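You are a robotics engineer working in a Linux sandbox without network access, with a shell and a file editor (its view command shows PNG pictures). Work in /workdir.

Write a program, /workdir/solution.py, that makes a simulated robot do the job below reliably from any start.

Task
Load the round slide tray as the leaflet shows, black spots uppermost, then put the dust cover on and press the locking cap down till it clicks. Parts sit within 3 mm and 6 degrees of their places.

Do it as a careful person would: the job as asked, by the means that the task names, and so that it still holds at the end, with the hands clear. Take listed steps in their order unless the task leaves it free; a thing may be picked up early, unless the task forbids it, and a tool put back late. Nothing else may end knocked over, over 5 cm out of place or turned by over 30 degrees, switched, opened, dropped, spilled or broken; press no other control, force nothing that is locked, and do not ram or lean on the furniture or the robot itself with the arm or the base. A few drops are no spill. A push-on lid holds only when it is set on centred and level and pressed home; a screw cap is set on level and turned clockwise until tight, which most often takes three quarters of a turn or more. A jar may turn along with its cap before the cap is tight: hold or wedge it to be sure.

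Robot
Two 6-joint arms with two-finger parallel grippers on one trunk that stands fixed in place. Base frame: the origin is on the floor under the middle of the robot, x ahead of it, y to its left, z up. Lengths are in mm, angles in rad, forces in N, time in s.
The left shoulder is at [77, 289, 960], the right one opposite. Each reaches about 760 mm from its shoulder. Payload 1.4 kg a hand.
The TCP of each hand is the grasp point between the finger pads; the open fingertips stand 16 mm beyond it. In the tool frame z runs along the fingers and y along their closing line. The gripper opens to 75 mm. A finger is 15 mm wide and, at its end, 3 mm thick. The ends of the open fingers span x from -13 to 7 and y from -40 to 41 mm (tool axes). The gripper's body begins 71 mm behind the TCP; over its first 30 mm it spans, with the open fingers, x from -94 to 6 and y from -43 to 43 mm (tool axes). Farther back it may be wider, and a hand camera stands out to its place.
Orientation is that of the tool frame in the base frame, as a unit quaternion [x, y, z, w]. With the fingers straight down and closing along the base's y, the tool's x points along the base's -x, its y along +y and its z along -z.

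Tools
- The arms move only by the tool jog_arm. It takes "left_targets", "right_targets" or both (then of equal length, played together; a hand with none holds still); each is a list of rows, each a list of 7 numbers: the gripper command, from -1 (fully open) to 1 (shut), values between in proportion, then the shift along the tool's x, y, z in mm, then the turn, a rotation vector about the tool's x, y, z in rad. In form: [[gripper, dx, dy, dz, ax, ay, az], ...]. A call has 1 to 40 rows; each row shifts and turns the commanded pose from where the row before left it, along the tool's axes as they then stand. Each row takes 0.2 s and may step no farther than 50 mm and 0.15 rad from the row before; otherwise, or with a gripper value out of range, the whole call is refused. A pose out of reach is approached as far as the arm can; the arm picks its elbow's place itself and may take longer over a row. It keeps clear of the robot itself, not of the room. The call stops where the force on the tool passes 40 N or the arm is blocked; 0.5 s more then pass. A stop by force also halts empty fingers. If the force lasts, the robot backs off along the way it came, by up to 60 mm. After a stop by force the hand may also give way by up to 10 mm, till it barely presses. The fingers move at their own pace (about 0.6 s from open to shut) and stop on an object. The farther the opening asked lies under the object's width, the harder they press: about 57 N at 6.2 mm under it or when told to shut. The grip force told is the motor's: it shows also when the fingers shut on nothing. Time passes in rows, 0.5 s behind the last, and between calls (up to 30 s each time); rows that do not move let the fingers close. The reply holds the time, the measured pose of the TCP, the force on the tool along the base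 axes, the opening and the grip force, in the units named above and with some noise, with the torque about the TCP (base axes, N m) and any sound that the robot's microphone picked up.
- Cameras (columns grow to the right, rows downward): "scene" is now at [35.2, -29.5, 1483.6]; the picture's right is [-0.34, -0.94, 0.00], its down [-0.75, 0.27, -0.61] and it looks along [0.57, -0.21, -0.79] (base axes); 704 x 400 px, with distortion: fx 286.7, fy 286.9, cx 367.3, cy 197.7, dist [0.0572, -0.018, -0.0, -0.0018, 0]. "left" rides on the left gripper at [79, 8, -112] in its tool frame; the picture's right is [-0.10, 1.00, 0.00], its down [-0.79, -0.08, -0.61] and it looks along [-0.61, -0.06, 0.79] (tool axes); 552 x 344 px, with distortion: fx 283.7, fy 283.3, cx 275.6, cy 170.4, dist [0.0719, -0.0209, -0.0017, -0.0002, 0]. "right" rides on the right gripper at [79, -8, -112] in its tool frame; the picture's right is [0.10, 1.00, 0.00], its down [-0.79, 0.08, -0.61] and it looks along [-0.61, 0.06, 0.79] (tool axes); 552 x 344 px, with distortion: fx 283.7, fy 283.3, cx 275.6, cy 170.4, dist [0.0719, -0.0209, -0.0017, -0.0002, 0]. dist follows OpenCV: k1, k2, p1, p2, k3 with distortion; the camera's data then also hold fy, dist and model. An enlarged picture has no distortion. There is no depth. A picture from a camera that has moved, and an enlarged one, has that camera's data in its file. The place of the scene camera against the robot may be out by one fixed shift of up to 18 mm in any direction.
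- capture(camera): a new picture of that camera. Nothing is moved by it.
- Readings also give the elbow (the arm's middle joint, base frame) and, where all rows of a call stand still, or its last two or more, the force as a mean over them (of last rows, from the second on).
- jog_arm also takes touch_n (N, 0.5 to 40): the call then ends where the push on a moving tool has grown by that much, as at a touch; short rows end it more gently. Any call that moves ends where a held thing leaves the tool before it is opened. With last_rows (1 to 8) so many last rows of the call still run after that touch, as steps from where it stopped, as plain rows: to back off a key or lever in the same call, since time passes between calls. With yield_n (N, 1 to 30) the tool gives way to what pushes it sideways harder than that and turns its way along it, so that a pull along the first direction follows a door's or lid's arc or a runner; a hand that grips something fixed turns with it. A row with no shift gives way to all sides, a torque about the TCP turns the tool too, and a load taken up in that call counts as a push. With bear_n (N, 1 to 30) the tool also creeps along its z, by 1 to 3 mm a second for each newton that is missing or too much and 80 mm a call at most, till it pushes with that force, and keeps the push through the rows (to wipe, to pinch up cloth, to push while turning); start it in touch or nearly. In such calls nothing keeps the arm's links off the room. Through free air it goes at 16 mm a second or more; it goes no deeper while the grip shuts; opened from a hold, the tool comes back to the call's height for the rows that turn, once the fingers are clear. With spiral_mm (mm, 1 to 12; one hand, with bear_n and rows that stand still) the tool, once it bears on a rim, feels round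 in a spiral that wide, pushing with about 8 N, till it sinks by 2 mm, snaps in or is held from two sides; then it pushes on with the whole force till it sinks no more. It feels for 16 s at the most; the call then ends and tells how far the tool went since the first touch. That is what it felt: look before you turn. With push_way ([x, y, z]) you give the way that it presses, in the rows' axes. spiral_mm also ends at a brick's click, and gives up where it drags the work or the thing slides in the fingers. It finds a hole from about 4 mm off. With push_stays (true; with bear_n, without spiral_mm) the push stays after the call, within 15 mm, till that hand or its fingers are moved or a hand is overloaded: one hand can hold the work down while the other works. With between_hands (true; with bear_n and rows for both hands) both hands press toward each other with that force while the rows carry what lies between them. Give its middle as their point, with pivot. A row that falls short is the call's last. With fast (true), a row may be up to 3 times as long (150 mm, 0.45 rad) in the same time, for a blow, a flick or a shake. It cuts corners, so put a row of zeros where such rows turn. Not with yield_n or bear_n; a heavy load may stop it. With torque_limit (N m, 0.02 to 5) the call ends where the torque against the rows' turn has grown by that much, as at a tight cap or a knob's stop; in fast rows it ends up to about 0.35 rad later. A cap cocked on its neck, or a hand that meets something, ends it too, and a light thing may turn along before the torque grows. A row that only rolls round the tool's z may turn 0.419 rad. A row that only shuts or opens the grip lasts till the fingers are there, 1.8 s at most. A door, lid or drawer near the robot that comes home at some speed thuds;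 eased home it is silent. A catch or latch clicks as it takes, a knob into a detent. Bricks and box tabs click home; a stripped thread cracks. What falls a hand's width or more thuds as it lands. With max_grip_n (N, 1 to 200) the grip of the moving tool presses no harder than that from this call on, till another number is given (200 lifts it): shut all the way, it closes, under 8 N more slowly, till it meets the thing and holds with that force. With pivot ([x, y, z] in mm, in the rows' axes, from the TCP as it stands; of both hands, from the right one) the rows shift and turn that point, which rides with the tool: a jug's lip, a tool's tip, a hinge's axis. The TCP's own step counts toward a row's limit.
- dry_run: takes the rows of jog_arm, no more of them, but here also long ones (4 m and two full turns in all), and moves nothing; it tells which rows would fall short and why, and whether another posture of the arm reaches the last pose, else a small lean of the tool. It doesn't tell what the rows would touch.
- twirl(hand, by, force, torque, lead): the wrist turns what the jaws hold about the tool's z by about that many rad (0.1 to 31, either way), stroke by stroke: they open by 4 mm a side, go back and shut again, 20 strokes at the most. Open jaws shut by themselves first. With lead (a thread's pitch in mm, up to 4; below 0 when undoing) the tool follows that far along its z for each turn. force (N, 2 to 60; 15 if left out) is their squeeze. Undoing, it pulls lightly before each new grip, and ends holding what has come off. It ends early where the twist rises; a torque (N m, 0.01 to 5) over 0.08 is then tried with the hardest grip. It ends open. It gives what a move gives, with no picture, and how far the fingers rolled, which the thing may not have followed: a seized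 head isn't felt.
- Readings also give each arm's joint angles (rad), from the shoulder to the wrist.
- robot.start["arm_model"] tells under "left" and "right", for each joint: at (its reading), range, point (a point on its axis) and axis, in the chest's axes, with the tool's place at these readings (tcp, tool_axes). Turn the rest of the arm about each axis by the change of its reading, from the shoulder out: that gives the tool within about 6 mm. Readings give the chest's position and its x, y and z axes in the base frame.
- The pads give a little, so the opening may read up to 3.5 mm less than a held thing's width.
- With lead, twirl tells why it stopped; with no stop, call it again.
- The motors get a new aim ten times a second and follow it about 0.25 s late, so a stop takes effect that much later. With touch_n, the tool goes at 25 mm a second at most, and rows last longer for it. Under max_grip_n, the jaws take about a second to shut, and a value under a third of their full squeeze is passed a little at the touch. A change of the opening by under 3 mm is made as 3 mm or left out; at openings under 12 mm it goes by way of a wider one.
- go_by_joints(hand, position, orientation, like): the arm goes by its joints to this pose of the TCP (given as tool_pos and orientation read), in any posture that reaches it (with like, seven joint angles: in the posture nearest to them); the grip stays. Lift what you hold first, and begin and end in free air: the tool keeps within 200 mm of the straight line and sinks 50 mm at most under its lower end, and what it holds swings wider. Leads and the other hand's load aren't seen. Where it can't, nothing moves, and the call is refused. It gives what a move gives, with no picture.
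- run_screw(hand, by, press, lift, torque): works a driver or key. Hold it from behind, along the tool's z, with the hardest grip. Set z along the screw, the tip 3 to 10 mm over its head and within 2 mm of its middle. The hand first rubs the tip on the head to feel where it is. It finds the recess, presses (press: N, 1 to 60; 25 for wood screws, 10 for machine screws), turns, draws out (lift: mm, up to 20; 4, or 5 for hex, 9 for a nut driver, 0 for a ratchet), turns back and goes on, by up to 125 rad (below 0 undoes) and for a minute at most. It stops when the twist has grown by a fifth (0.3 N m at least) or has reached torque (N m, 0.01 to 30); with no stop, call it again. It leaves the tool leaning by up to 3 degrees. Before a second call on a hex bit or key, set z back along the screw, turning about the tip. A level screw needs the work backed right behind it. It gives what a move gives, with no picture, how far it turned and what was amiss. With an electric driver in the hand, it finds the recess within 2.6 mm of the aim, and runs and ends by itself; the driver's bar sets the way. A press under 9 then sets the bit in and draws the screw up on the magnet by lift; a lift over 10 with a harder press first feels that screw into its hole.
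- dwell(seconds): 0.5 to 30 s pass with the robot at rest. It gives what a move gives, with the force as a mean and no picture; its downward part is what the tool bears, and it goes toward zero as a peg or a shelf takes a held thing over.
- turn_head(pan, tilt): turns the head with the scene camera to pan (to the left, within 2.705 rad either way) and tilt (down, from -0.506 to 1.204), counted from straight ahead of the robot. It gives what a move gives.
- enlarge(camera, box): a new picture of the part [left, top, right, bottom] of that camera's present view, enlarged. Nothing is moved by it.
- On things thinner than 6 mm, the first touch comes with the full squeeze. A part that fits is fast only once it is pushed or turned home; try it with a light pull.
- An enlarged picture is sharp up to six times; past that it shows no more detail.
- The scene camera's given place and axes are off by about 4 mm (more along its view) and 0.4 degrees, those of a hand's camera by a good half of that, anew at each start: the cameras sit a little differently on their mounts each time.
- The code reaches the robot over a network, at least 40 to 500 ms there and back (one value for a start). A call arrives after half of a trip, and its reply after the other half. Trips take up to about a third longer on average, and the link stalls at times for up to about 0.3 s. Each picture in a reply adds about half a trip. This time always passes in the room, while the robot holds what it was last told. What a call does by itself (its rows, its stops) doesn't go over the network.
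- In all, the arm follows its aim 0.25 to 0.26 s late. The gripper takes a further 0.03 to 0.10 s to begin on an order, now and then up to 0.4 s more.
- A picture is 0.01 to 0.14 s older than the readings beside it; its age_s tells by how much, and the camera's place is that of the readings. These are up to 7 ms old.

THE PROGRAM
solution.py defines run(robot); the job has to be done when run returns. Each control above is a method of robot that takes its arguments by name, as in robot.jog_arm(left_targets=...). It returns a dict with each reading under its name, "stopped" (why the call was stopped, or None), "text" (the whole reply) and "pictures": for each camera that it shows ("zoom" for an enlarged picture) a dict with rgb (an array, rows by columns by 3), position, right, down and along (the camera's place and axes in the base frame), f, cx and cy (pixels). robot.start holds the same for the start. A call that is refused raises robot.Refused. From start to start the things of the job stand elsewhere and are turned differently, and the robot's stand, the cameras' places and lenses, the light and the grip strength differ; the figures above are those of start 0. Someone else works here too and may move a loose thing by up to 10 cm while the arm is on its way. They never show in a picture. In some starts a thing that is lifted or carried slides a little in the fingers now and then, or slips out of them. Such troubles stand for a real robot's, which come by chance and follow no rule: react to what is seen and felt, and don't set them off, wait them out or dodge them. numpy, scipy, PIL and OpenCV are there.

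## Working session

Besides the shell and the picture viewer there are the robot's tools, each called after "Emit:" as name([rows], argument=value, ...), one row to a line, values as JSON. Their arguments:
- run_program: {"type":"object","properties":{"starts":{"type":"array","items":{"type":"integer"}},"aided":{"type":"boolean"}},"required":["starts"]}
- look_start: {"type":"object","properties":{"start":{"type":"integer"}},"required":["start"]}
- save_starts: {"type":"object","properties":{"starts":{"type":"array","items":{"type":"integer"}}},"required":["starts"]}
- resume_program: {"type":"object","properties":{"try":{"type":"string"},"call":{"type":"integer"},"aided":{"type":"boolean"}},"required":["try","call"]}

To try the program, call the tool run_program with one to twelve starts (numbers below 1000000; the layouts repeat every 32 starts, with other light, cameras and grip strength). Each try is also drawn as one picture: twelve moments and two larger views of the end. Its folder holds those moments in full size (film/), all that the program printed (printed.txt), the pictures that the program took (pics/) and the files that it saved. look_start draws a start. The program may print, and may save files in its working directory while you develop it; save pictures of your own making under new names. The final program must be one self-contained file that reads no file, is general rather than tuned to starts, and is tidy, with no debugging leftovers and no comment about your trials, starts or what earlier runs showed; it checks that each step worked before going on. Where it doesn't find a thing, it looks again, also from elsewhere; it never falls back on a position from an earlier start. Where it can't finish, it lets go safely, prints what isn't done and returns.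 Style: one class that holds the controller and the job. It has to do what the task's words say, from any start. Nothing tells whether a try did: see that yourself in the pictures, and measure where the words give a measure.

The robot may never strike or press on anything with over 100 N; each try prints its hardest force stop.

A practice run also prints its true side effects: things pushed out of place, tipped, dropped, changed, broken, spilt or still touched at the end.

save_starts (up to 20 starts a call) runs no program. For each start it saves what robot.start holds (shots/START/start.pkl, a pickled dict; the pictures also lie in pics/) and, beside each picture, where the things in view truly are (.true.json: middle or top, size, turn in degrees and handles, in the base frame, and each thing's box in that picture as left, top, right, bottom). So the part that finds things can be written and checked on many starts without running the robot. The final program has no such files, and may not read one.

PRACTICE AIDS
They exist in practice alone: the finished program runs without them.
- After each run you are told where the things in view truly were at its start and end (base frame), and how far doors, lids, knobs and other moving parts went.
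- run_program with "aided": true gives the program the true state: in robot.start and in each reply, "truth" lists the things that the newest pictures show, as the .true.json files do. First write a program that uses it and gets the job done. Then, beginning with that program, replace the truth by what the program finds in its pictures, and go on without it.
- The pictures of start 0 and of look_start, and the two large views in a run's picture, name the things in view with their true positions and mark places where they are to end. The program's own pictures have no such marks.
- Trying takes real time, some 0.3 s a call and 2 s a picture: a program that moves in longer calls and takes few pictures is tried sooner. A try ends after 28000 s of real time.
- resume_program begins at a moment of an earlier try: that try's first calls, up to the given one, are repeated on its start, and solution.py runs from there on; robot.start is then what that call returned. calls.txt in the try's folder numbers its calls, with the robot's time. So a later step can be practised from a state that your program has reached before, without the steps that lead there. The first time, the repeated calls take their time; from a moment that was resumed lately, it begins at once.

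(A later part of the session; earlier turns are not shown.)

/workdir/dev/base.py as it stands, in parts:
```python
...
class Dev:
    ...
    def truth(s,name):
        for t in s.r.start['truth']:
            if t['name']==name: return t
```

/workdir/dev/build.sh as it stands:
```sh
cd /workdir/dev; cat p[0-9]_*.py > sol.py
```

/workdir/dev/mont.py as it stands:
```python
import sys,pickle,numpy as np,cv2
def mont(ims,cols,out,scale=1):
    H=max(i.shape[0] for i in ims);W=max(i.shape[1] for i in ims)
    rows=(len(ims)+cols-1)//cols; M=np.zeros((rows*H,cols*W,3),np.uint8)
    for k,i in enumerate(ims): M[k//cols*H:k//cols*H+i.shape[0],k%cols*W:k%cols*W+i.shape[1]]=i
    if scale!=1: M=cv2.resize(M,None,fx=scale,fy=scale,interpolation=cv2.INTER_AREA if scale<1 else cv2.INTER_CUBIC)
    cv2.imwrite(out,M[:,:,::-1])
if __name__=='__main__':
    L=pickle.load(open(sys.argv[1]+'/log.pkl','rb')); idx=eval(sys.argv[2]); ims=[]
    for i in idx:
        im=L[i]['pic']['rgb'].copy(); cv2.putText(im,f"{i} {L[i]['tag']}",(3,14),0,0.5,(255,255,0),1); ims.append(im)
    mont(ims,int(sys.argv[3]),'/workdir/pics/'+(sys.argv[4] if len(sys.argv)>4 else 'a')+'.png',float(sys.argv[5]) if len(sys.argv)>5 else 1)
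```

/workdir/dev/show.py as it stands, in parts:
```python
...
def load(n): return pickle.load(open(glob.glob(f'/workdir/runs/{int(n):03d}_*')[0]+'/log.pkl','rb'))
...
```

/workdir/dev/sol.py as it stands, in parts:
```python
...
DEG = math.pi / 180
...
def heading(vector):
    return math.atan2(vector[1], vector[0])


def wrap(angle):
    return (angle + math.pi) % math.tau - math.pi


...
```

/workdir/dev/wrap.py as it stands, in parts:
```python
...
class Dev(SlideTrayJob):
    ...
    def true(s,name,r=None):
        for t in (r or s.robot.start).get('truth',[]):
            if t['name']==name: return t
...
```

```bash
cd /workdir; cat dev/p4_ctrl.py; cat dev/wrap.py; cat dev/show.py; cat solution.py
```

```text
# ---------------------------------------------------------------- controller and job

HANDS = ("left", "right")
OTHER = {"left": "right", "right": "left"}
THINGS = ("tray", "rack", "cover", "cap") + ORDER

# What is estimated for an arm, with its scatter before the first look: the joints' offsets and
# gains, the foot's shift, the camera's shift and turn on its mount, and the tool's play, which
# changes as the arm moves. SAG is how far each joint gives per mm of lever beyond LEVER.
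OFFSETS, GAINS, FOOT, MOUNT, PLAY = slice(0, 6), slice(6, 12), slice(12, 15), slice(15, 21), slice(21, 27)
ARM_DOUBT = np.array([0.015, 0.01, 0.01, 0.03, 0.035, 0.045] + [0.007] * 6 + [8, 5, 2]
                     + [1.7] * 3 + [0.003] * 3 + [0.9] * 3 + [0.003] * 3)
SAG, LEVER = np.array([0, 1.7e-5, 2.1e-5, 5e-5, 0, 0]), np.array([0, 400, 280, 120, 0, 0])
DOUBTS = {"left": ARM_DOUBT, "right": ARM_DOUBT, "scene": [10.0] * 3 + [0.006] * 3, "table": [2.0],
          **{thing: [0.0] * 6 for thing in THINGS}}

# How far a thing may shift and turn in its own frame, by what carries it.
ON_TABLE = np.array([25.0, 25.0, 0, 0, 0, 0.12])
IN_SLOT = np.array([4.0, 0.7, 2.0, 0.03, 0.04, 0.015])
IN_PINCH = np.array([4.0, 0.15, 4.0, 0.006, 0.12, 0.006])
IN_GRIP = np.array([2.5, 2.5, 2.5, 0.04, 0.04, 0])
ON_PIN = np.array([2.0, 2.0, 8.0, 0.04, 0.04, 0])

# The least count and share of edge points that must agree for a thing to count as seen.
SEEN = {"tray": (40, 0.6), "rack": (30, 0.6), "cover": (25, 0.5), "cap": (14, 0.55), **dict.fromkeys(ORDER, (12, 0.5))}

# The height at which a hand crosses the table.
CROSSING = TABLE + 160


class SlideTrayJob:
    """Keeps an estimate of the arms and the parts, moves the arms by it, and does the job's steps."""

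    def __init__(self, robot):
        self.robot, self.now = robot, robot.start
        self.arms = {hand: make_arm(robot.start, hand) for hand in HANDS}
        self.read = {}
        self.take(robot.start)
        self.aim = dict(self.read)
        self.lead = {hand: np.zeros(6) for hand in HANDS}
        self.jaws = {hand: robot.start[hand + "_width"] for hand in HANDS}
        self.lens = {hand: make_view(robot.start["pictures"][hand]) for hand in HANDS}
        self.mounts = {hand: inverse(self.read[hand]) @ self.lens[hand].pose for hand in HANDS}
        for hand in HANDS:
            self.lens[hand].camera = hand
        ends = np.cumsum([len(doubt) for doubt in DOUBTS.values()])
        self.part = {name: np.arange(end - len(doubt), end) for (name, doubt), end in zip(DOUBTS.items(), ends)}
        self.state = np.zeros(ends[-1])
        self.doubt = np.diag(np.concatenate(list(DOUBTS.values())) ** 2)
        self.carrier, self.rest, self.freedom = {}, {}, {}
        self.racked, self.loaded, self.done = {}, [], []

    # ------------------------------------------------------------ the estimate

    def take(self, reply):
        self.now = reply
        for hand in HANDS:
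            rotation = Rotation.from_quat(reply[hand + "_orientation"]).as_matrix()
            self.read[hand] = frame(reply[hand + "_tool_pos"], rotation)

    def joints(self, hand):
        return np.array(self.now[hand + "_joint angles"])[JOINTS]

    def correction(self, hand, joints, state):
        """Takes a pose of the tool as it is read to where it truly is."""
        arm, values = self.arms[hand], state[self.part[hand]]
        read, slope = forward(arm, joints)
        error = values[OFFSETS] + values[GAINS] * (joints - arm.at) - SAG * (slope[2] + LEVER)
        return frame(values[FOOT]) @ forward(arm, joints + error)[0] @ inverse(read)

    def place(self, thing, state=None):
        """The true pose of a hand, the table or a thing."""
        state = self.state if state is None else state
        values = state[self.part[thing]]
        if thing == "table":
            return frame(Z * (TABLE + values[0]))
        if thing in HANDS:
            return self.correction(thing, self.joints(thing), state) @ self.read[thing] @ nudge(values[PLAY])
        return self.place(self.carrier[thing], state) @ self.rest[thing] @ nudge(values)

    def spot(self, thing):
        return self.place(thing)[:3, 3]

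    def held(self, hand):
        return next((thing for thing, carrier in self.carrier.items() if carrier == hand), None)

    def put(self, thing, carrier, pose, freedom, share=1.0, pivot=(0, 0, 0)):
        """Believe a thing to have this pose on a carrier, to within a share of its freedom about a pivot."""
        if carrier == "table" and thing not in ORDER:
            pose = upright([*pose[:2, 3], self.spot("table")[2]], heading(pose[:3, 0]))
        lever = np.eye(6)
        lever[:3, 3:] = np.cross(pivot, np.eye(3)).T
        self.carrier[thing], self.rest[thing] = carrier, inverse(self.place(carrier)) @ pose
        self.freedom[thing] = lever @ np.diag(freedom ** 2) @ lever.T
        part = self.part[thing]
        self.state[part] = self.doubt[part, :] = self.doubt[:, part] = 0
        self.loosen(thing, share)

    def loosen(self, thing, share):
        """Allow that a thing has moved by this share of its freedom."""
        self.doubt[np.ix_(self.part[thing], self.part[thing])] += self.freedom[thing] * share ** 2

    def forget_play(self, hand, before):
        step = step_of(inverse(before) @ self.read[hand])
        kept = math.exp(-(np.linalg.norm(step[:3]) + 200 * np.linalg.norm(step[3:])) / 200)
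        part = self.part[hand][PLAY]
        self.state[part] *= kept
        self.doubt[part, :] *= kept
        self.doubt[:, part] *= kept
        self.doubt[part, part] += (1 - kept ** 2) * ARM_DOUBT[PLAY] ** 2

    def eye(self, view, state):
        """The true pose of the camera that took the latest picture."""
        values = state[self.part[view.camera]]
        if view.camera == "scene":
            return frame(values[:3]) @ view.read @ frame(rotation=turn(values[3:]))
        return self.place(view.camera, state) @ self.mounts[view.camera] @ nudge(values[MOUNT])

    def sight(self, view, thing, state):
        """A thing's pose in a camera's frame, and how that changes with the estimate."""
        chain = [thing]
        while chain[-1] in self.carrier:
            chain.append(self.carrier[chain[-1]])
        eye, pose = self.eye(view, state), self.place(thing, state)
        slope = np.zeros((6, len(state)))
        for name in {view.camera, *chain}:
            for i in self.part[name]:
                other = state + 1e-4 * (np.arange(len(state)) == i)
                moved_eye = self.eye(view, other) if name == view.camera else eye
                moved_pose = self.place(thing, other) if name in chain else pose
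                slope[:, i] = step_of(inverse(pose) @ eye @ inverse(moved_eye) @ moved_pose) / 1e-4
        return inverse(eye) @ pose, slope

    def learn(self, view, thing, fit):
        """Work a fit into the estimate by an iterated Kalman step; a large surprise means the thing has moved."""
        measured = inverse(view.pose) @ fit.pose
        noise = np.diag([0.8 if view.camera == "scene" else 0.25] * 3 + [0.002 if thing == "tray" else 0.006] * 3) ** 2
        state = self.state
        for _ in range(2):
            seen, slope = self.sight(view, thing, state)
            miss = step_of(inverse(seen) @ measured) + slope @ (state - self.state)
            for share in (0, 0.3, 1, 3) if state is self.state else (0,):
                self.loosen(thing, share)
                trust = np.linalg.solve(np.eye(6) + fit.firmness @ (slope @ self.doubt @ slope.T + noise), fit.firmness)
                self.trace("surprise", share, miss @ trust @ miss)
                if miss @ trust @ miss < 20:
                    break
            gain = self.doubt @ slope.T @ trust
            state = self.state + gain @ miss
        self.state = state
        self.doubt = self.doubt - gain @ slope @ self.doubt
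        self.doubt = (self.doubt + self.doubt.T) / 2
        view.pose = self.eye(view, state)

    def trace(self, *args):
        pass

    # ------------------------------------------------------------ looking

    def picture(self, camera, box=None):
        if box is None:
            view = make_view(self.robot.capture(camera=camera)["pictures"][camera])
        else:
            view = make_view(self.robot.enlarge(camera=camera, box=box)["pictures"]["zoom"])
        view.camera, view.read = camera, view.pose
        if camera in HANDS:
            self.read[camera] = view.read @ inverse(self.mounts[camera])
        view.pose = self.eye(view, self.state)
        self.mask(view)
        return view

    def close_up(self, view, points, margin):
        """A new picture of the part of an earlier view that holds these points, no finer than the models."""
        if view.camera in HANDS:
            view.pose = self.eye(view, self.state)
        size, pixels = np.array(view.clear.shape[::-1]), project(view, points)
        scale = view.f[0] / np.linalg.norm(points.mean(0) - view.pose[:3, 3])
        share = max(((np.ptp(pixels, axis=0) + 2 * margin * scale) / size).max(), 0.4 * scale, 1 / 6)
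        if share > 0.75:
            return self.picture(view.camera)
        corner = np.clip((pixels.min(0) + pixels.max(0) - share * size) / 2, 0, size * (1 - share))
        return self.picture(view.camera, np.r_[corner, corner + share * size].astype(int).tolist())

    def mask(self, view, sought=None):
        """Mark what the hands and their loads hide in a picture."""
        view.clear[:] = 1
        for hand in HANDS:
            load, tool = self.held(hand), self.place(hand)
            pieces = [apply(tool, piece) for piece in hand_pieces(max(self.now[hand + "_width"], 3.0))]
            if load and load == sought and hand == view.camera and load != "cover":
                pieces = []
            if load not in (None, sought, "cover"):
                pieces.append(apply(self.place(load), corners(load)))
            for piece in pieces:
                if apply(inverse(view.pose), piece)[:, 2].min() > 5:
                    blank(view, piece, 5 if hand == view.camera else 3)

    def outline(self, view, thing):
        """A thing's edge model, less what other things hide."""
        if thing not in ORDER:
            return {"tray": lambda eye: tray_edges(eye, self.loaded), "rack": lambda eye: rack_edges(eye, self.racked),
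                    "cover": cover_edges, "cap": cap_edges}[thing]
        back = inverse(self.place(thing))
        others = [back @ self.place(colour) for colour in ORDER if colour != thing]
        to_tray, to_rack = (inverse(back @ self.place(name)) for name in ("tray", "rack"))
        to_tool = inverse(back @ self.place(view.camera)) if self.carrier[thing] == view.camera else None

        def model(eye):
            edges = slide_edges(eye, thing)
            points = edges[:, :3]
            hidden = (np.abs(apply(to_rack, points)) < [RACK_HALF + 2, 145, RACK_TOP + 2]).all(1)
            for radius, top in ((TRAY_R, RIM_TOP + 1), (HUB_R + 1, HUB_TOP + 1), (PIN_R + 1, PIN_TOP + 1)):
                hidden |= behind_post(apply(to_tray, points), apply(to_tray, eye), radius, top)
            for other in others:
                hidden |= behind_slide(points, eye, other, 1.0)
            if to_tool is not None:
                hidden |= (apply(to_tool, points) @ [0.6, 0, 0.8]) < 12
            return edges[~hidden]
        return model

    def measure(self, view, thing):
        """Fit a thing to a picture near where it is believed to be; False if it isn't seen there."""
        self.mask(view, thing)
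        model, (_, slope) = self.outline(view, thing), self.sight(view, thing, self.state)
        spread = slope @ self.doubt @ slope.T + self.freedom[thing] / 2 + np.diag([0.6] * 3 + [0.004] * 3) ** 2
        fit = match(view, self.place(thing), model, spread)
        self.trace("fit", view, thing, fit, model)
        if fit.agree < SEEN[thing][0] or fit.share < SEEN[thing][1]:
            return False
        if thing == "tray" and "cover" not in self.done:
            steps = tray_steps(view, fit.pose, self.loaded)
            if steps:
                self.trace("steps", steps)
                fit = match(view, fit.pose @ upright(0 * Z, steps * PITCH), model, spread)
                self.put(thing, "table", fit.pose, ON_TABLE)
                if fit.share < SEEN[thing][1]:
                    return False
        self.learn(view, thing, fit)
        return True

    def look(self, hand, *things):
        """Measure these things in one picture of a hand's camera, up to the first that isn't seen."""
        points = np.vstack([apply(self.place(thing), corners(thing)) for thing in things])
        view = self.close_up(self.lens[hand], points, 25)
        return all(self.measure(view, thing) for thing in things)

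    def seek(self, thing, view, centre, half):
        """Search a square of the table in a picture, and check the likely places in close-ups."""
        parts, yaws = pattern(thing, self.racked)
        taken = [self.spot(name) for name in ("tray", "cover") if name in self.carrier and name != thing]
        for guess in search(view, parts, yaws, centre, half, 5):
            if any(np.linalg.norm((guess[:3, 3] - spot)[:2]) < TRAY_R for spot in taken):
                continue
            close = self.close_up(view, apply(guess, corners(thing)), 70)
            for pose in search(close, parts, yaws, guess[:3, 3], 50, 3, 2.0):
                for yaw in (0, 10, -10) if thing == "tray" else (0,):
                    saved = self.state.copy(), self.doubt.copy()
                    self.put(thing, "table", pose @ upright(0 * Z, yaw * DEG), ON_TABLE, 0.3)
                    if self.measure(close, thing) and (thing != "rack" or self.sort_rack(close)):
                        return True
                    self.state, self.doubt = saved
                    close.pose = self.eye(close, self.state)
        return False

    def sort_rack(self, view):
        """Tell the slides in the rack apart, or check those that are known."""
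        rack = self.place("rack")
        if "any" not in self.racked.values():
            return all(slide_shows(view, rack @ berth(i), colour) > 0.3 for i, colour in self.racked.items())
        table = np.array([[slide_shows(view, rack @ berth(i), colour) for colour in ORDER] for i in range(8)])
        slots, colours = linear_sum_assignment(-table)
        if table[slots, colours].min() < 0.3:
            return False
        self.racked = {int(i): ORDER[k] for i, k in zip(slots, colours)}
        for i, colour in self.racked.items():
            self.put(colour, "rack", rack @ berth(i), IN_SLOT, 0.4)
        return True

    def find(self, thing):
        """Find a thing on the table with the scene camera, or failing that with the hands' cameras."""
        self.trace("find", thing)
        centre, half = (self.spot(thing), 200) if thing in self.carrier else (np.array([450, 0, TABLE]), 640)
        centre = np.r_[centre[:2], TABLE]
        self.park()
        for pan, tilt in ((0.0, 1.0), (-0.5, 1.1), (0.5, 1.1)):
            self.take(self.robot.turn_head(pan=pan, tilt=tilt))
            if self.seek(thing, self.picture("scene"), centre, half):
                return
        for hand in HANDS:
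            foot = self.arms[hand].points[0]
            for point in (centre, np.r_[foot[:2] + [380, 0], TABLE], np.r_[foot[:2] * [1, 1.4] + [160, 0], TABLE]):
                pose = self.viewpoint(hand, point, 400)
                if pose is not None:
                    self.reach(hand, pose)
                    if self.seek(thing, self.picture(hand), centre, half):
                        return
            self.park(hand)
        raise RuntimeError(f"the {thing} was not found")

    def inspect(self, hand, thing, swing=0.0, tilt=20 * DEG, distance=260):
        """Measure a thing on the table with a hand's camera, finding it anew if it has been moved."""
        for _ in range(3):
            pose = self.viewpoint(hand, self.spot(thing) + Z * 20, distance, swing, tilt)
            if pose is None:
                raise RuntimeError(f"the {hand} hand can't get a view of the {thing}")
            self.reach(hand, pose)
            if self.look(hand, thing):
                return
            self.find(thing)
        raise RuntimeError(f"the {thing} could not be measured")

    # ------------------------------------------------------------ choosing poses

    def command(self, hand, pose, guess=None):
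        """The pose to read and the joint angles at which the tool truly has this pose; no angles if out of reach."""
        joints = solve_joints(self.arms[hand], pose, guess)
        if joints is None:
            return inverse(self.correction(hand, self.joints(hand), self.state)) @ pose, None
        read = inverse(self.correction(hand, joints, self.state)) @ pose
        return read, solve_joints(self.arms[hand], read, joints)

    def reachable(self, hand, *poses, slack=0.1):
        """Whether the arm has these poses with this slack (rad) in its joints, clear of the table and the robot."""
        arm = self.arms[hand]
        for pose in poses:
            balls, radii = apply(pose, HAND_BALLS[:, :3]), HAND_BALLS[:, 3]
            to_plate = np.linalg.norm(np.maximum(np.abs(balls) - PLATE, 0), axis=1)
            to_foot = np.linalg.norm((balls - arm.points[0])[:, :2], axis=1) - 65
            if (np.minimum(to_plate, to_foot) - radii).min() < 12 or (balls[1:, 2] - radii[1:]).min() < TABLE + 6:
                return False
        for pose in poses:
            joints = self.command(hand, pose)[1]
            if joints is None or min((joints - arm.limits[:, 0]).min(), (arm.limits[:, 1] - joints).min(),
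                                     (joints[2] - 0.35) / 2) < slack:
                return False
        return True

    def bearing(self, hand, point):
        return heading(point - self.arms[hand].points[0])

    def viewpoint(self, hand, point, distance, swing=0.0, tilt=20 * DEG, apart_from=None):
        """A pose within reach whose camera has this point in the clear part of its picture, or None."""
        mount = self.mounts[hand]
        target = apply(mount, unit(np.array([0, -0.3, 1])) * distance)
        ways = [(a, b) for a in np.arange(-90, 91, 15) * DEG for b in np.arange(-30, 51, 10) * DEG]
        for other_swing, other_tilt in sorted(ways, key=lambda way: abs(way[0] - swing) + 1.2 * abs(way[1] - tilt)):
            rotation = pointing(self.bearing(hand, point) + other_swing, other_tilt)
            pose = frame(point - rotation @ target, rotation)
            if pose[2, 3] > TABLE + 95 and (apart_from is None or hand_gap(pose, apart_from) > 45):
                if self.reachable(hand, pose):
                    return pose
        return None

    # ------------------------------------------------------------ moving

    def jog(self, hand, poses, rest=2, **options):
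        """Play commanded poses as rows; False if the call was stopped."""
        rows, before = [], self.read[hand]
        for pose in list(poses) + [None] * rest:
            start = self.aim[hand]
            pose = start if pose is None else pose
            step = step_of(inverse(start) @ pose)
            count = int(max(np.linalg.norm(step[:3]) / 48, np.linalg.norm(step[3:]) / 0.145)) + 1
            for share in np.arange(1, count + 1) / count:
                stop = between(start, pose, share)
                rows.append([np.clip(1 - self.jaws[hand] / 37.5, -1, 1), *step_of(inverse(self.aim[hand]) @ stop)])
                self.aim[hand] = stop
        for first in range(0, len(rows), 40):
            self.take(self.robot.jog_arm(**{hand + "_targets": np.round(rows[first:first + 40], 6).tolist()}, **options))
            if self.now["stopped"]:
                self.trace("stopped", self.now["stopped"])
                self.aim[hand], self.lead[hand] = self.read[hand], np.zeros(6)
                break
        self.forget_play(hand, before)
        return not self.now["stopped"]

    def move(self, hand, *poses, pace=12.0, **options):
        """Take the tool in straight lines through these true poses."""
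        way, last, lead = [], self.aim[hand], self.lead[hand]
        for pose in poses:
            goal = frame(lead[:3]) @ self.command(hand, pose, self.joints(hand))[0] @ frame(rotation=turn(lead[3:]))
            step = step_of(inverse(last) @ goal)
            count = int(max(np.linalg.norm(step[:3]), 250 * np.linalg.norm(step[3:])) / pace) + 1
            way += [between(last, goal, share) for share in eased(count)]
            last = goal
        return self.jog(hand, way, **options)

    def reach(self, hand, pose, pace=32.0):
        """Cross the table to a true pose: up, over by the joints' way, and down."""
        arm, here = self.arms[hand], self.place(hand)
        stops = [pose]
        if np.linalg.norm((pose - here)[:2, 3]) > 40:
            first, last = (raised(end, max(0, CROSSING - end[2, 3])) for end in (here, pose))
            middle = between(first, last, 0.5)
            stops = [stop for stop in (first, middle, last) if self.reachable(hand, stop, slack=0.03)] + stops
        joints = [solve_joints(arm, self.aim[hand], self.joints(hand))] + [self.command(hand, stop)[1] for stop in stops]
        if joints[-1] is None:
            raise RuntimeError(f"a pose is out of the {hand} arm's reach")
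        joints = np.array([self.joints(hand) if angles is None else angles for angles in joints])
        steps = [step_of(inverse(forward(arm, a)[0]) @ forward(arm, b)[0]) for a, b in zip(joints, joints[1:])]
        lengths = [max(np.linalg.norm(step[:3]), 330 * np.linalg.norm(step[3:]), 0.01) for step in steps]
        marks = np.r_[0, np.cumsum(np.maximum(lengths, 250 * np.abs(np.diff(joints, axis=0)).max(1)))]
        way = [forward(arm, [np.interp(share * marks[-1], marks, column) for column in joints.T])[0]
               for share in eased(int(marks[-1] / pace) + 1)]
        self.lead[hand] = np.zeros(6)
        return self.jog(hand, way, rest=3)

    def settle(self, hand, pose, within, point=PINCH, tries=4):
        """Lead the command on until this point of the tool, which trails it, is where the pose has it.

        within gives the tolerances across the fingers, along their closing line and in height.
        """
        across = unit(np.cross(pose[:3, 1], Z))
        axes = np.array([across, np.cross(Z, across), Z])
        for attempt in range(tries + 1):
            tool = self.place(hand)
            miss = apply(pose, point) - apply(tool, point)
            twist = turn_of(tool[:3, :3].T @ pose[:3, :3])
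            self.trace("settle", axes @ miss, twist)
            if np.all(np.abs(axes @ miss) <= within) and np.linalg.norm(twist) < 0.02:
                return True
            if attempt < tries:
                twist = 0.85 * twist * (np.linalg.norm(twist) > 0.008)
                step = np.r_[0.85 * np.clip(miss, -8, 8) - tool[:3, :3] @ np.cross(twist, point), twist]
                self.lead[hand] = self.lead[hand] + step
                self.jog(hand, [frame(step[:3]) @ self.aim[hand] @ frame(rotation=turn(twist))], rest=1)
        return False

    def grip(self, hand, width, force=200):
        self.jaws[hand] = width
        self.jog(hand, [], rest=1, max_grip_n=force)
        return self.now[hand + "_width"]

    def park(self, *hands):
        """Take hands (by default both) up and aside, out of the scene camera's way."""
        for hand in hands or HANDS:
            azimuth = (50 if hand == "left" else -50) * DEG
            foot = self.arms[hand].points[0] * [1, 1, 0]
            pose = frame(foot + 230 * radial(np.array(azimuth)) + Z * (TABLE + 330), pointing(azimuth, 30 * DEG))
            if np.linalg.norm(self.spot(hand) - pose[:3, 3]) > 25:
                self.reach(hand, pose)
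import sys,pickle,time; sys.path.insert(0,'/workdir/dev')
from sol import *
np.set_printoptions(precision=2,suppress=True,linewidth=190)
class Dev(SlideTrayJob):
    verbose=True
    def __init__(s,robot):
        s.log=[]; super().__init__(robot)
    def picture(s,camera,box=None):
        v=super().picture(camera,box); s.log.append(dict(view=v,tag='',now={k:x for k,x in s.now.items() if k not in('text','pictures')},marks=[],
            tools={h:s.tool(h) for h in HANDS},places={t:s.place(t) for t in('tray','rack','cover','cap')},pose0=v.pose.copy(),loaded=list(s.loaded),racked=dict(s.racked),state=s.state.copy(),doubt=s.doubt.copy())); return v
    def tag(s,t,**k): s.log[-1]['tag']+=t; s.log[-1].update(k)
    def trace(s,kind,*a):
        if kind=='fit':
            view,thing,fit,model=a; e=[x for x in s.log if x['view'] is view][-1]; i=[x is e for x in s.log].index(True)
            e['tag']+=' '+thing; e['marks'].append(project(view,apply(fit.pose,model(apply(inverse(fit.pose),view.pose[:3,3]))[:,:3])))
            d=step_of(inverse(s.place(thing))@fit.pose) if thing in s.part else np.zeros(6)
            print(f"#{i} {s.now['clock']} {view.camera} {thing} n={fit.agree} share={fit.share:.2f}",*((d[:3],d[3:]/DEG) if thing in s.part else ()))
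        elif kind=='settle':
            if s.verbose: print('    settle',a[0],a[1]/DEG)
        else: print('  ',s.now['clock'],kind,*a)
    def true(s,name,r=None):
        for t in (r or s.robot.start).get('truth',[]):
            if t['name']==name: return t
    def save(s): pickle.dump(s.log,open('log.pkl','wb'))
    def cal(s):
        for h in HANDS:
            x=s.state[s.part[h]]; sd=np.sqrt(s.doubt.diagonal())[s.part[h]]; print(h,x[:6]/DEG,x[6:9],x[9:]/DEG,'sd',sd[:6]/DEG,sd[6:9])
        print('scene',s.state[s.part['scene']][:3],'table',s.state[s.part['table']],'tray',s.state[s.part['tray']]*[1,1,1/DEG])
import sys,pickle,glob,numpy as np,cv2
from mont import mont
def load(n): return pickle.load(open(glob.glob(f'/workdir/runs/{int(n):03d}_*')[0]+'/log.pkl','rb'))
def pic(e,i,sc=1,crop=None,marks=True):
    v=e['view']; im=v.rgb; o=np.zeros(2)
    if crop: im=im[crop[1]:crop[3],crop[0]:crop[2]]; o=np.array(crop[:2])
    im=cv2.resize(im,None,fx=sc,fy=sc,interpolation=cv2.INTER_CUBIC)
    for m,c in zip(e['marks'] if marks else [],[(0,255,0),(0,255,255),(255,0,255),(255,255,0)]*9):
        for u in m: cv2.circle(im,tuple(int(x) for x in np.clip((u-o+.5)*sc-.5,-99,9999)*16),14,c,-1,cv2.LINE_AA,4)
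    cv2.putText(im,f"{i}{e['tag']}",(3,im.shape[0]-6),0,0.5,(255,255,0),1); return im
if __name__=='__main__':
    a=sys.argv; L=load(a[1]); sc=float(a[4]) if len(a)>4 else 1; crop=eval(a[5]) if len(a)>5 else None
    mont([pic(L[i],i%len(L),sc,crop,len(a)<7) for i in eval(a[2])],int(a[3]),'/workdir/pics/a.png')
import sys; sys.path.insert(0,'/workdir/dev')
from wrap import *
def run(robot):
    sys.stdout=open('trace.txt','w',buffering=1); j=Dev(robot)
    try: go(j)
    finally: j.save()
def go(j):
    r=j.robot
    for h in HANDS: j.travel(h,j.park_pose(h))
    j.now=r.turn_head(pan=0.0,tilt=1.0)
    tr={t['name']:t for t in r.capture(camera='scene')['truth']}
    for t in r.start['truth']: tr.setdefault(t['name'],t)
    a,b=np.array(tr['red slide']['centre']),np.array(tr['white slide']['centre']); tr['slide sorter']=dict(centre=(a+b)/2-Z*20,yaw=heading(a-b)/DEG)
    pickle.dump((tr,{k:v for k,v in r.start.items() if k!='text'}),open('truth.pkl','wb'))
    v=j.picture('scene'); j.tag('full')
    for name,half in (('round slide tray',150),('slide sorter',200),('dust cover',150),('locking cap',100)):
        if name not in tr: print('no',name); continue
        c=np.array(tr[name]['centre']); u=project(v,c); s=v.f[0]*half/np.linalg.norm(c-v.pose[:3,3])
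        j.picture('scene',np.clip([u[0]-s,u[1]-s,u[0]+s,u[1]+s],0,[704,400,704,400])); j.tag(name)
    t=tr['round slide tray']; j.put('tray',upright(t['centre'],(t['yaw']-90)*DEG),[2,2,.02])
    for h in HANDS:
        P=j.place('tray')[:3,3]+Z*30
        for sw,tl in ((0,15),(40,20),(-40,30)):
            p=j.viewpoint(h,P,sw*DEG,tilt=tl*DEG)
            if p is None: print('none',h,sw); continue
            j.travel(h,p); j.measure(j.picture(h),'tray')
        for name,dist in ((('slide sorter',300),('slide sorter',210)) if h=='left' else (('locking cap',220),('dust cover',300),('dust cover',220))):
            if name not in tr: continue
            p=j.viewpoint(h,np.array(tr[name]['centre'])+Z*10,0,dist,20*DEG)
            if p is None: print('none',name,dist); continue
            j.travel(h,p); j.picture(h); j.tag(name)
        j.travel(h,j.park_pose(h))
    j.cal()
```

```bash
cd /workdir; cat dev/mont.py dev/data.py; ls runs; python3 -c "
import json
d=json.load(open('start0/pics/000_scene.true.json')) if __import__('os').path.exists('start0/pics/000_scene.true.json') else None
print(json.dumps(d)[:2500])"
```

```text
import sys,pickle,numpy as np,cv2
def mont(ims,cols,out,scale=1):
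    H=max(i.shape[0] for i in ims);W=max(i.shape[1] for i in ims)
    rows=(len(ims)+cols-1)//cols; M=np.zeros((rows*H,cols*W,3),np.uint8)
    for k,i in enumerate(ims): M[k//cols*H:k//cols*H+i.shape[0],k%cols*W:k%cols*W+i.shape[1]]=i
    if scale!=1: M=cv2.resize(M,None,fx=scale,fy=scale,interpolation=cv2.INTER_AREA if scale<1 else cv2.INTER_CUBIC)
    cv2.imwrite(out,M[:,:,::-1])
if __name__=='__main__':
    L=pickle.load(open(sys.argv[1]+'/log.pkl','rb')); idx=eval(sys.argv[2]); ims=[]
    for i in idx:
        im=L[i]['pic']['rgb'].copy(); cv2.putText(im,f"{i} {L[i]['tag']}",(3,14),0,0.5,(255,255,0),1); ims.append(im)
    mont(ims,int(sys.argv[3]),'/workdir/pics/'+(sys.argv[4] if len(sys.argv)>4 else 'a')+'.png',float(sys.argv[5]) if len(sys.argv)>5 else 1)
import pickle,glob,numpy as np
def dset(n):
    d=f'/workdir/runs/{12 if n<8 else 13:03d}_start{n}'
    L=pickle.load(open(d+'/log.pkl','rb')); tr,start=pickle.load(open(d+'/truth.pkl','rb'))
    a,b=np.array(tr['red slide']['centre']),np.array(tr['white slide']['centre']); tr['slide sorter']=dict(centre=(a+b)/2-[0,0,20],yaw=np.degrees(np.arctan2(*(a-b)[1::-1])))
    return L,tr,start
def up(v):
    import cv2
    v.smooth=cv2.GaussianBlur(v.rgb.astype(np.float32),(0,0),.7); v.layers={}; return v
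002_start1
003_start4
004_start4
005_start4
006_start4
007_start4
008_start4
009_start4
010_start5
011_start5
012_start0
012_start1
012_start2
012_start3
012_start4
012_start5
012_start6
012_start7
013_start10
013_start11
013_start12
013_start13
013_start14
013_start15
013_start8
013_start9
null
```

View /workdir/start0/pics/000_scene.png

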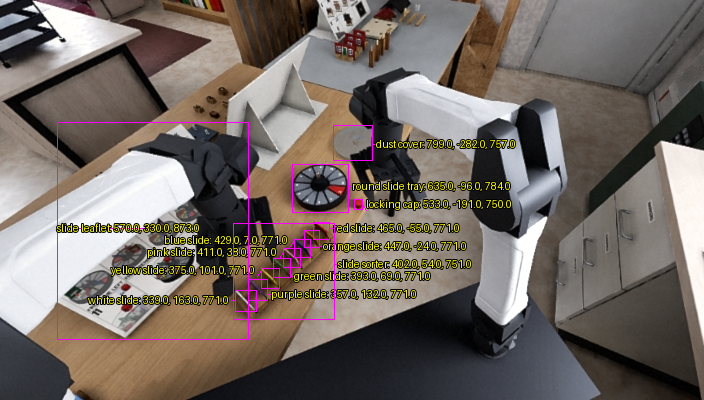

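```bash
cd /workdir/dev; sh build.sh; cat > t19.py <<'E'
import pickle,numpy as np
from sol import *
from data import dset
for n in range(16):
    d=f'/workdir/runs/{12 if n<8 else 13:03d}_start{n}'
    tr,start=pickle.load(open(d+'/truth.pkl','rb'))
    g=lambda k:np.array(tr[k]['centre'][:2]).round() if k in tr else None
    L=np.array([60,300]);R=np.array([60,-300])
    f=lambda p:f"{p} L{np.linalg.norm(p-L):.0f}@{heading(p-L)/DEG:.0f} R{np.linalg.norm(p-R):.0f}@{heading(p-R)/DEG:.0f}" if p is not None else None
    row=g('red slide')-g('white slide')
    print(n,'red',f(g('red slide')),'| white',f(g('white slide')),'row',round(heading(row)/DEG),'leaflet',g('slide leaflet'))
    print('    tray',f(g('round slide tray')),'s1',round(wrap((tr['round slide tray']['yaw']-90)*DEG)/DEG),'| cover',f(g('dust cover')),'| cap',f(g('locking cap')))
print([ (t['name']) for t in start['truth']])
print(start['truth'][0])
print([k for k in start])
E
python3 t19.py
```

```text
0 red [465. -55.] L539@-41 R473@31 | white [339. 163.] L311@-26 R541@59 row -60 leaflet [570. 330.]
    tray [635. -96.] L698@-35 R610@20 s1 -146 | cover [ 799. -282.] L941@-38 R739@1 | cap [ 533. -191.] L682@-46 R485@13
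1 red [398. -66.] L498@-47 R411@35 | white [296. 164.] L272@-30 R521@63 row -66 leaflet [534. 285.]
    tray [ 574. -101.] L652@-38 R551@21 s1 -49 | cover [ 757. -277.] L905@-40 R697@2 | cap [ 484. -193.] L650@-49 R437@14
2 red [499. 166.] L459@-17 R640@47 | white [585. 403.] L535@11 R877@53 row -110 leaflet None
    tray [512. -29.] L559@-36 R527@31 s1 134 | cover [ 553. -307.] L782@-51 R493@-1 | cap [ 397. -245.] L641@-58 R341@9
3 red [514.  71.] L508@-27 R586@39 | white [508. 323.] L449@3 R767@54 row -89 leaflet None
    tray [ 466. -107.] L575@-45 R450@25 s1 -86 | cover [ 447. -388.] L789@-61 R397@-13 | cap [ 320. -184.] L549@-62 R285@24
4 red [480.  45.] L491@-31 R544@39 | white [573. 279.] L513@-2 R774@48 row -112 leaflet None
    tray [ 496. -119.] L605@-44 R472@23 s1 99 | cover [ 521. -457.] L886@-59 R487@-19 | cap [ 573. -272.] L768@-48 R514@3
5 red [499.  85.] L489@-26 R584@41 | white [558. 330.] L499@3 R803@52 row -104 leaflet None
    tray [ 493. -115.] L600@-44 R471@23 s1 -138 | cover [ 495. -363.] L793@-57 R440@-8 | cap [ 633. -343.] L861@-48 R575@-4
6 red [499.  36.] L512@-31 R553@37 | white [336. 229.] L285@-14 R597@62 row -50 leaflet [555. 335.]
    tray [620. -76.] L675@-34 R603@22 s1 -150 | cover [ 795. -302.] L950@-39 R735@-0 | cap [ 538. -207.] L697@-47 R487@11
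7 red [520.  45.] L526@-29 R575@37 | white [414. 274.] L355@-4 R674@58 row -65 leaflet None
    tray [ 483. -157.] L623@-47 R447@19 s1 -174 | cover [ 459. -449.] L849@-62 R426@-20 | cap [ 304. -270.] L620@-67 R246@7
8 red [547.  20.] L562@-30 R583@33 | white [438. 247.] L382@-8 R665@55 row -64 leaflet None
    tray [ 481. -162.] L625@-48 R443@18 s1 155 | cover [ 483. -491.] L897@-62 R464@-24 | cap [630. -49.] L668@-31 R623@24
9 red [487.  50.] L495@-30 R552@39 | white [575. 286.] L515@-2 R780@49 row -110 leaflet None
    tray [ 553. -170.] L681@-44 R510@15 s1 170 | cover [ 525. -546.] L965@-61 R526@-28 | cap [ 419. -319.] L716@-60 R360@-3
10 red [513. 111.] L491@-23 R612@42 | white [481. 361.] L425@8 R784@58 row -83 leaflet None
    tray [ 441. -117.] L565@-48 R423@26 s1 -14 | cover [ 411. -366.] L753@-62 R357@-11 | cap [ 590. -184.] L718@-42 R543@12
11 red [570. 103.] L547@-21 R650@38 | white [575. 355.] L518@6 R833@52 row -91 leaflet None
    tray [ 547. -133.] L652@-42 R515@19 s1 0 | cover [ 532. -352.] L805@-54 R475@-6 | cap [ 396. -307.] L694@-61 R336@-1
12 red [621.  47.] L615@-24 R660@32 | white [501. 269.] L442@-4 R720@52 row -62 leaflet None
    tray [ 525. -131.] L634@-43 R495@20 s1 -123 | cover [ 492. -486.] L897@-61 R470@-23 | cap [ 439. -326.] L732@-59 R380@-4
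13 red [556.   0.] L580@-31 R580@31 | white [489. 243.] L433@-8 R692@52 row -75 leaflet None
    tray [ 378. -191.] L585@-57 R336@19 s1 -29 | cover [ 478. -460.] L867@-61 R448@-21 | cap [ 564. -172.] L691@-43 R520@14
14 red [440. 164.] L404@-20 R600@51 | white [562. 385.] L509@10 R849@54 row -119 leaflet None
    tray [ 471. -101.] L574@-44 R457@26 s1 39 | cover [ 484. -376.] L798@-58 R431@-10 | cap [ 316. -305.] L657@-67 R256@-1
15 red [455.  28.] L480@-35 R513@40 | white [678. 144.] L637@-14 R761@36 row -153 leaflet None
    tray [ 430. -194.] L617@-53 R385@16 s1 158 | cover [ 184. -435.] L745@-80 R183@-47 | cap [ 249. -286.] L616@-72 R190@4
['round slide tray', 'blue slide', 'yellow slide', 'red slide', 'white slide', 'green slide', 'orange slide', 'purple slide', 'pink slide', 'dust cover', 'locking cap', 'type leaflet', 'slide sorter']
{'name': 'round slide tray', 'centre': [430.0, -194.0, 784.0], 'size': [176.0, 176.0, 88.0], 'yaw': -112.0, 'tilt': 0, 'foot_top_z': [740.0, 828.0]}
['stopped', 'clock', 'left_tool_pos', 'left_orientation', 'left_wrist_force', 'left_moment', 'left_width', 'left_gripper_force', 'left_joint angles', 'left_elbow', 'right_tool_pos', 'right_orientation', 'right_wrist_force', 'right_moment', 'right_width', 'right_gripper_force', 'right_joint angles', 'right_elbow', 'chest position', 'chest axes', 'head pan, tilt', 'truth', 'pictures', 'arm_model']
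```

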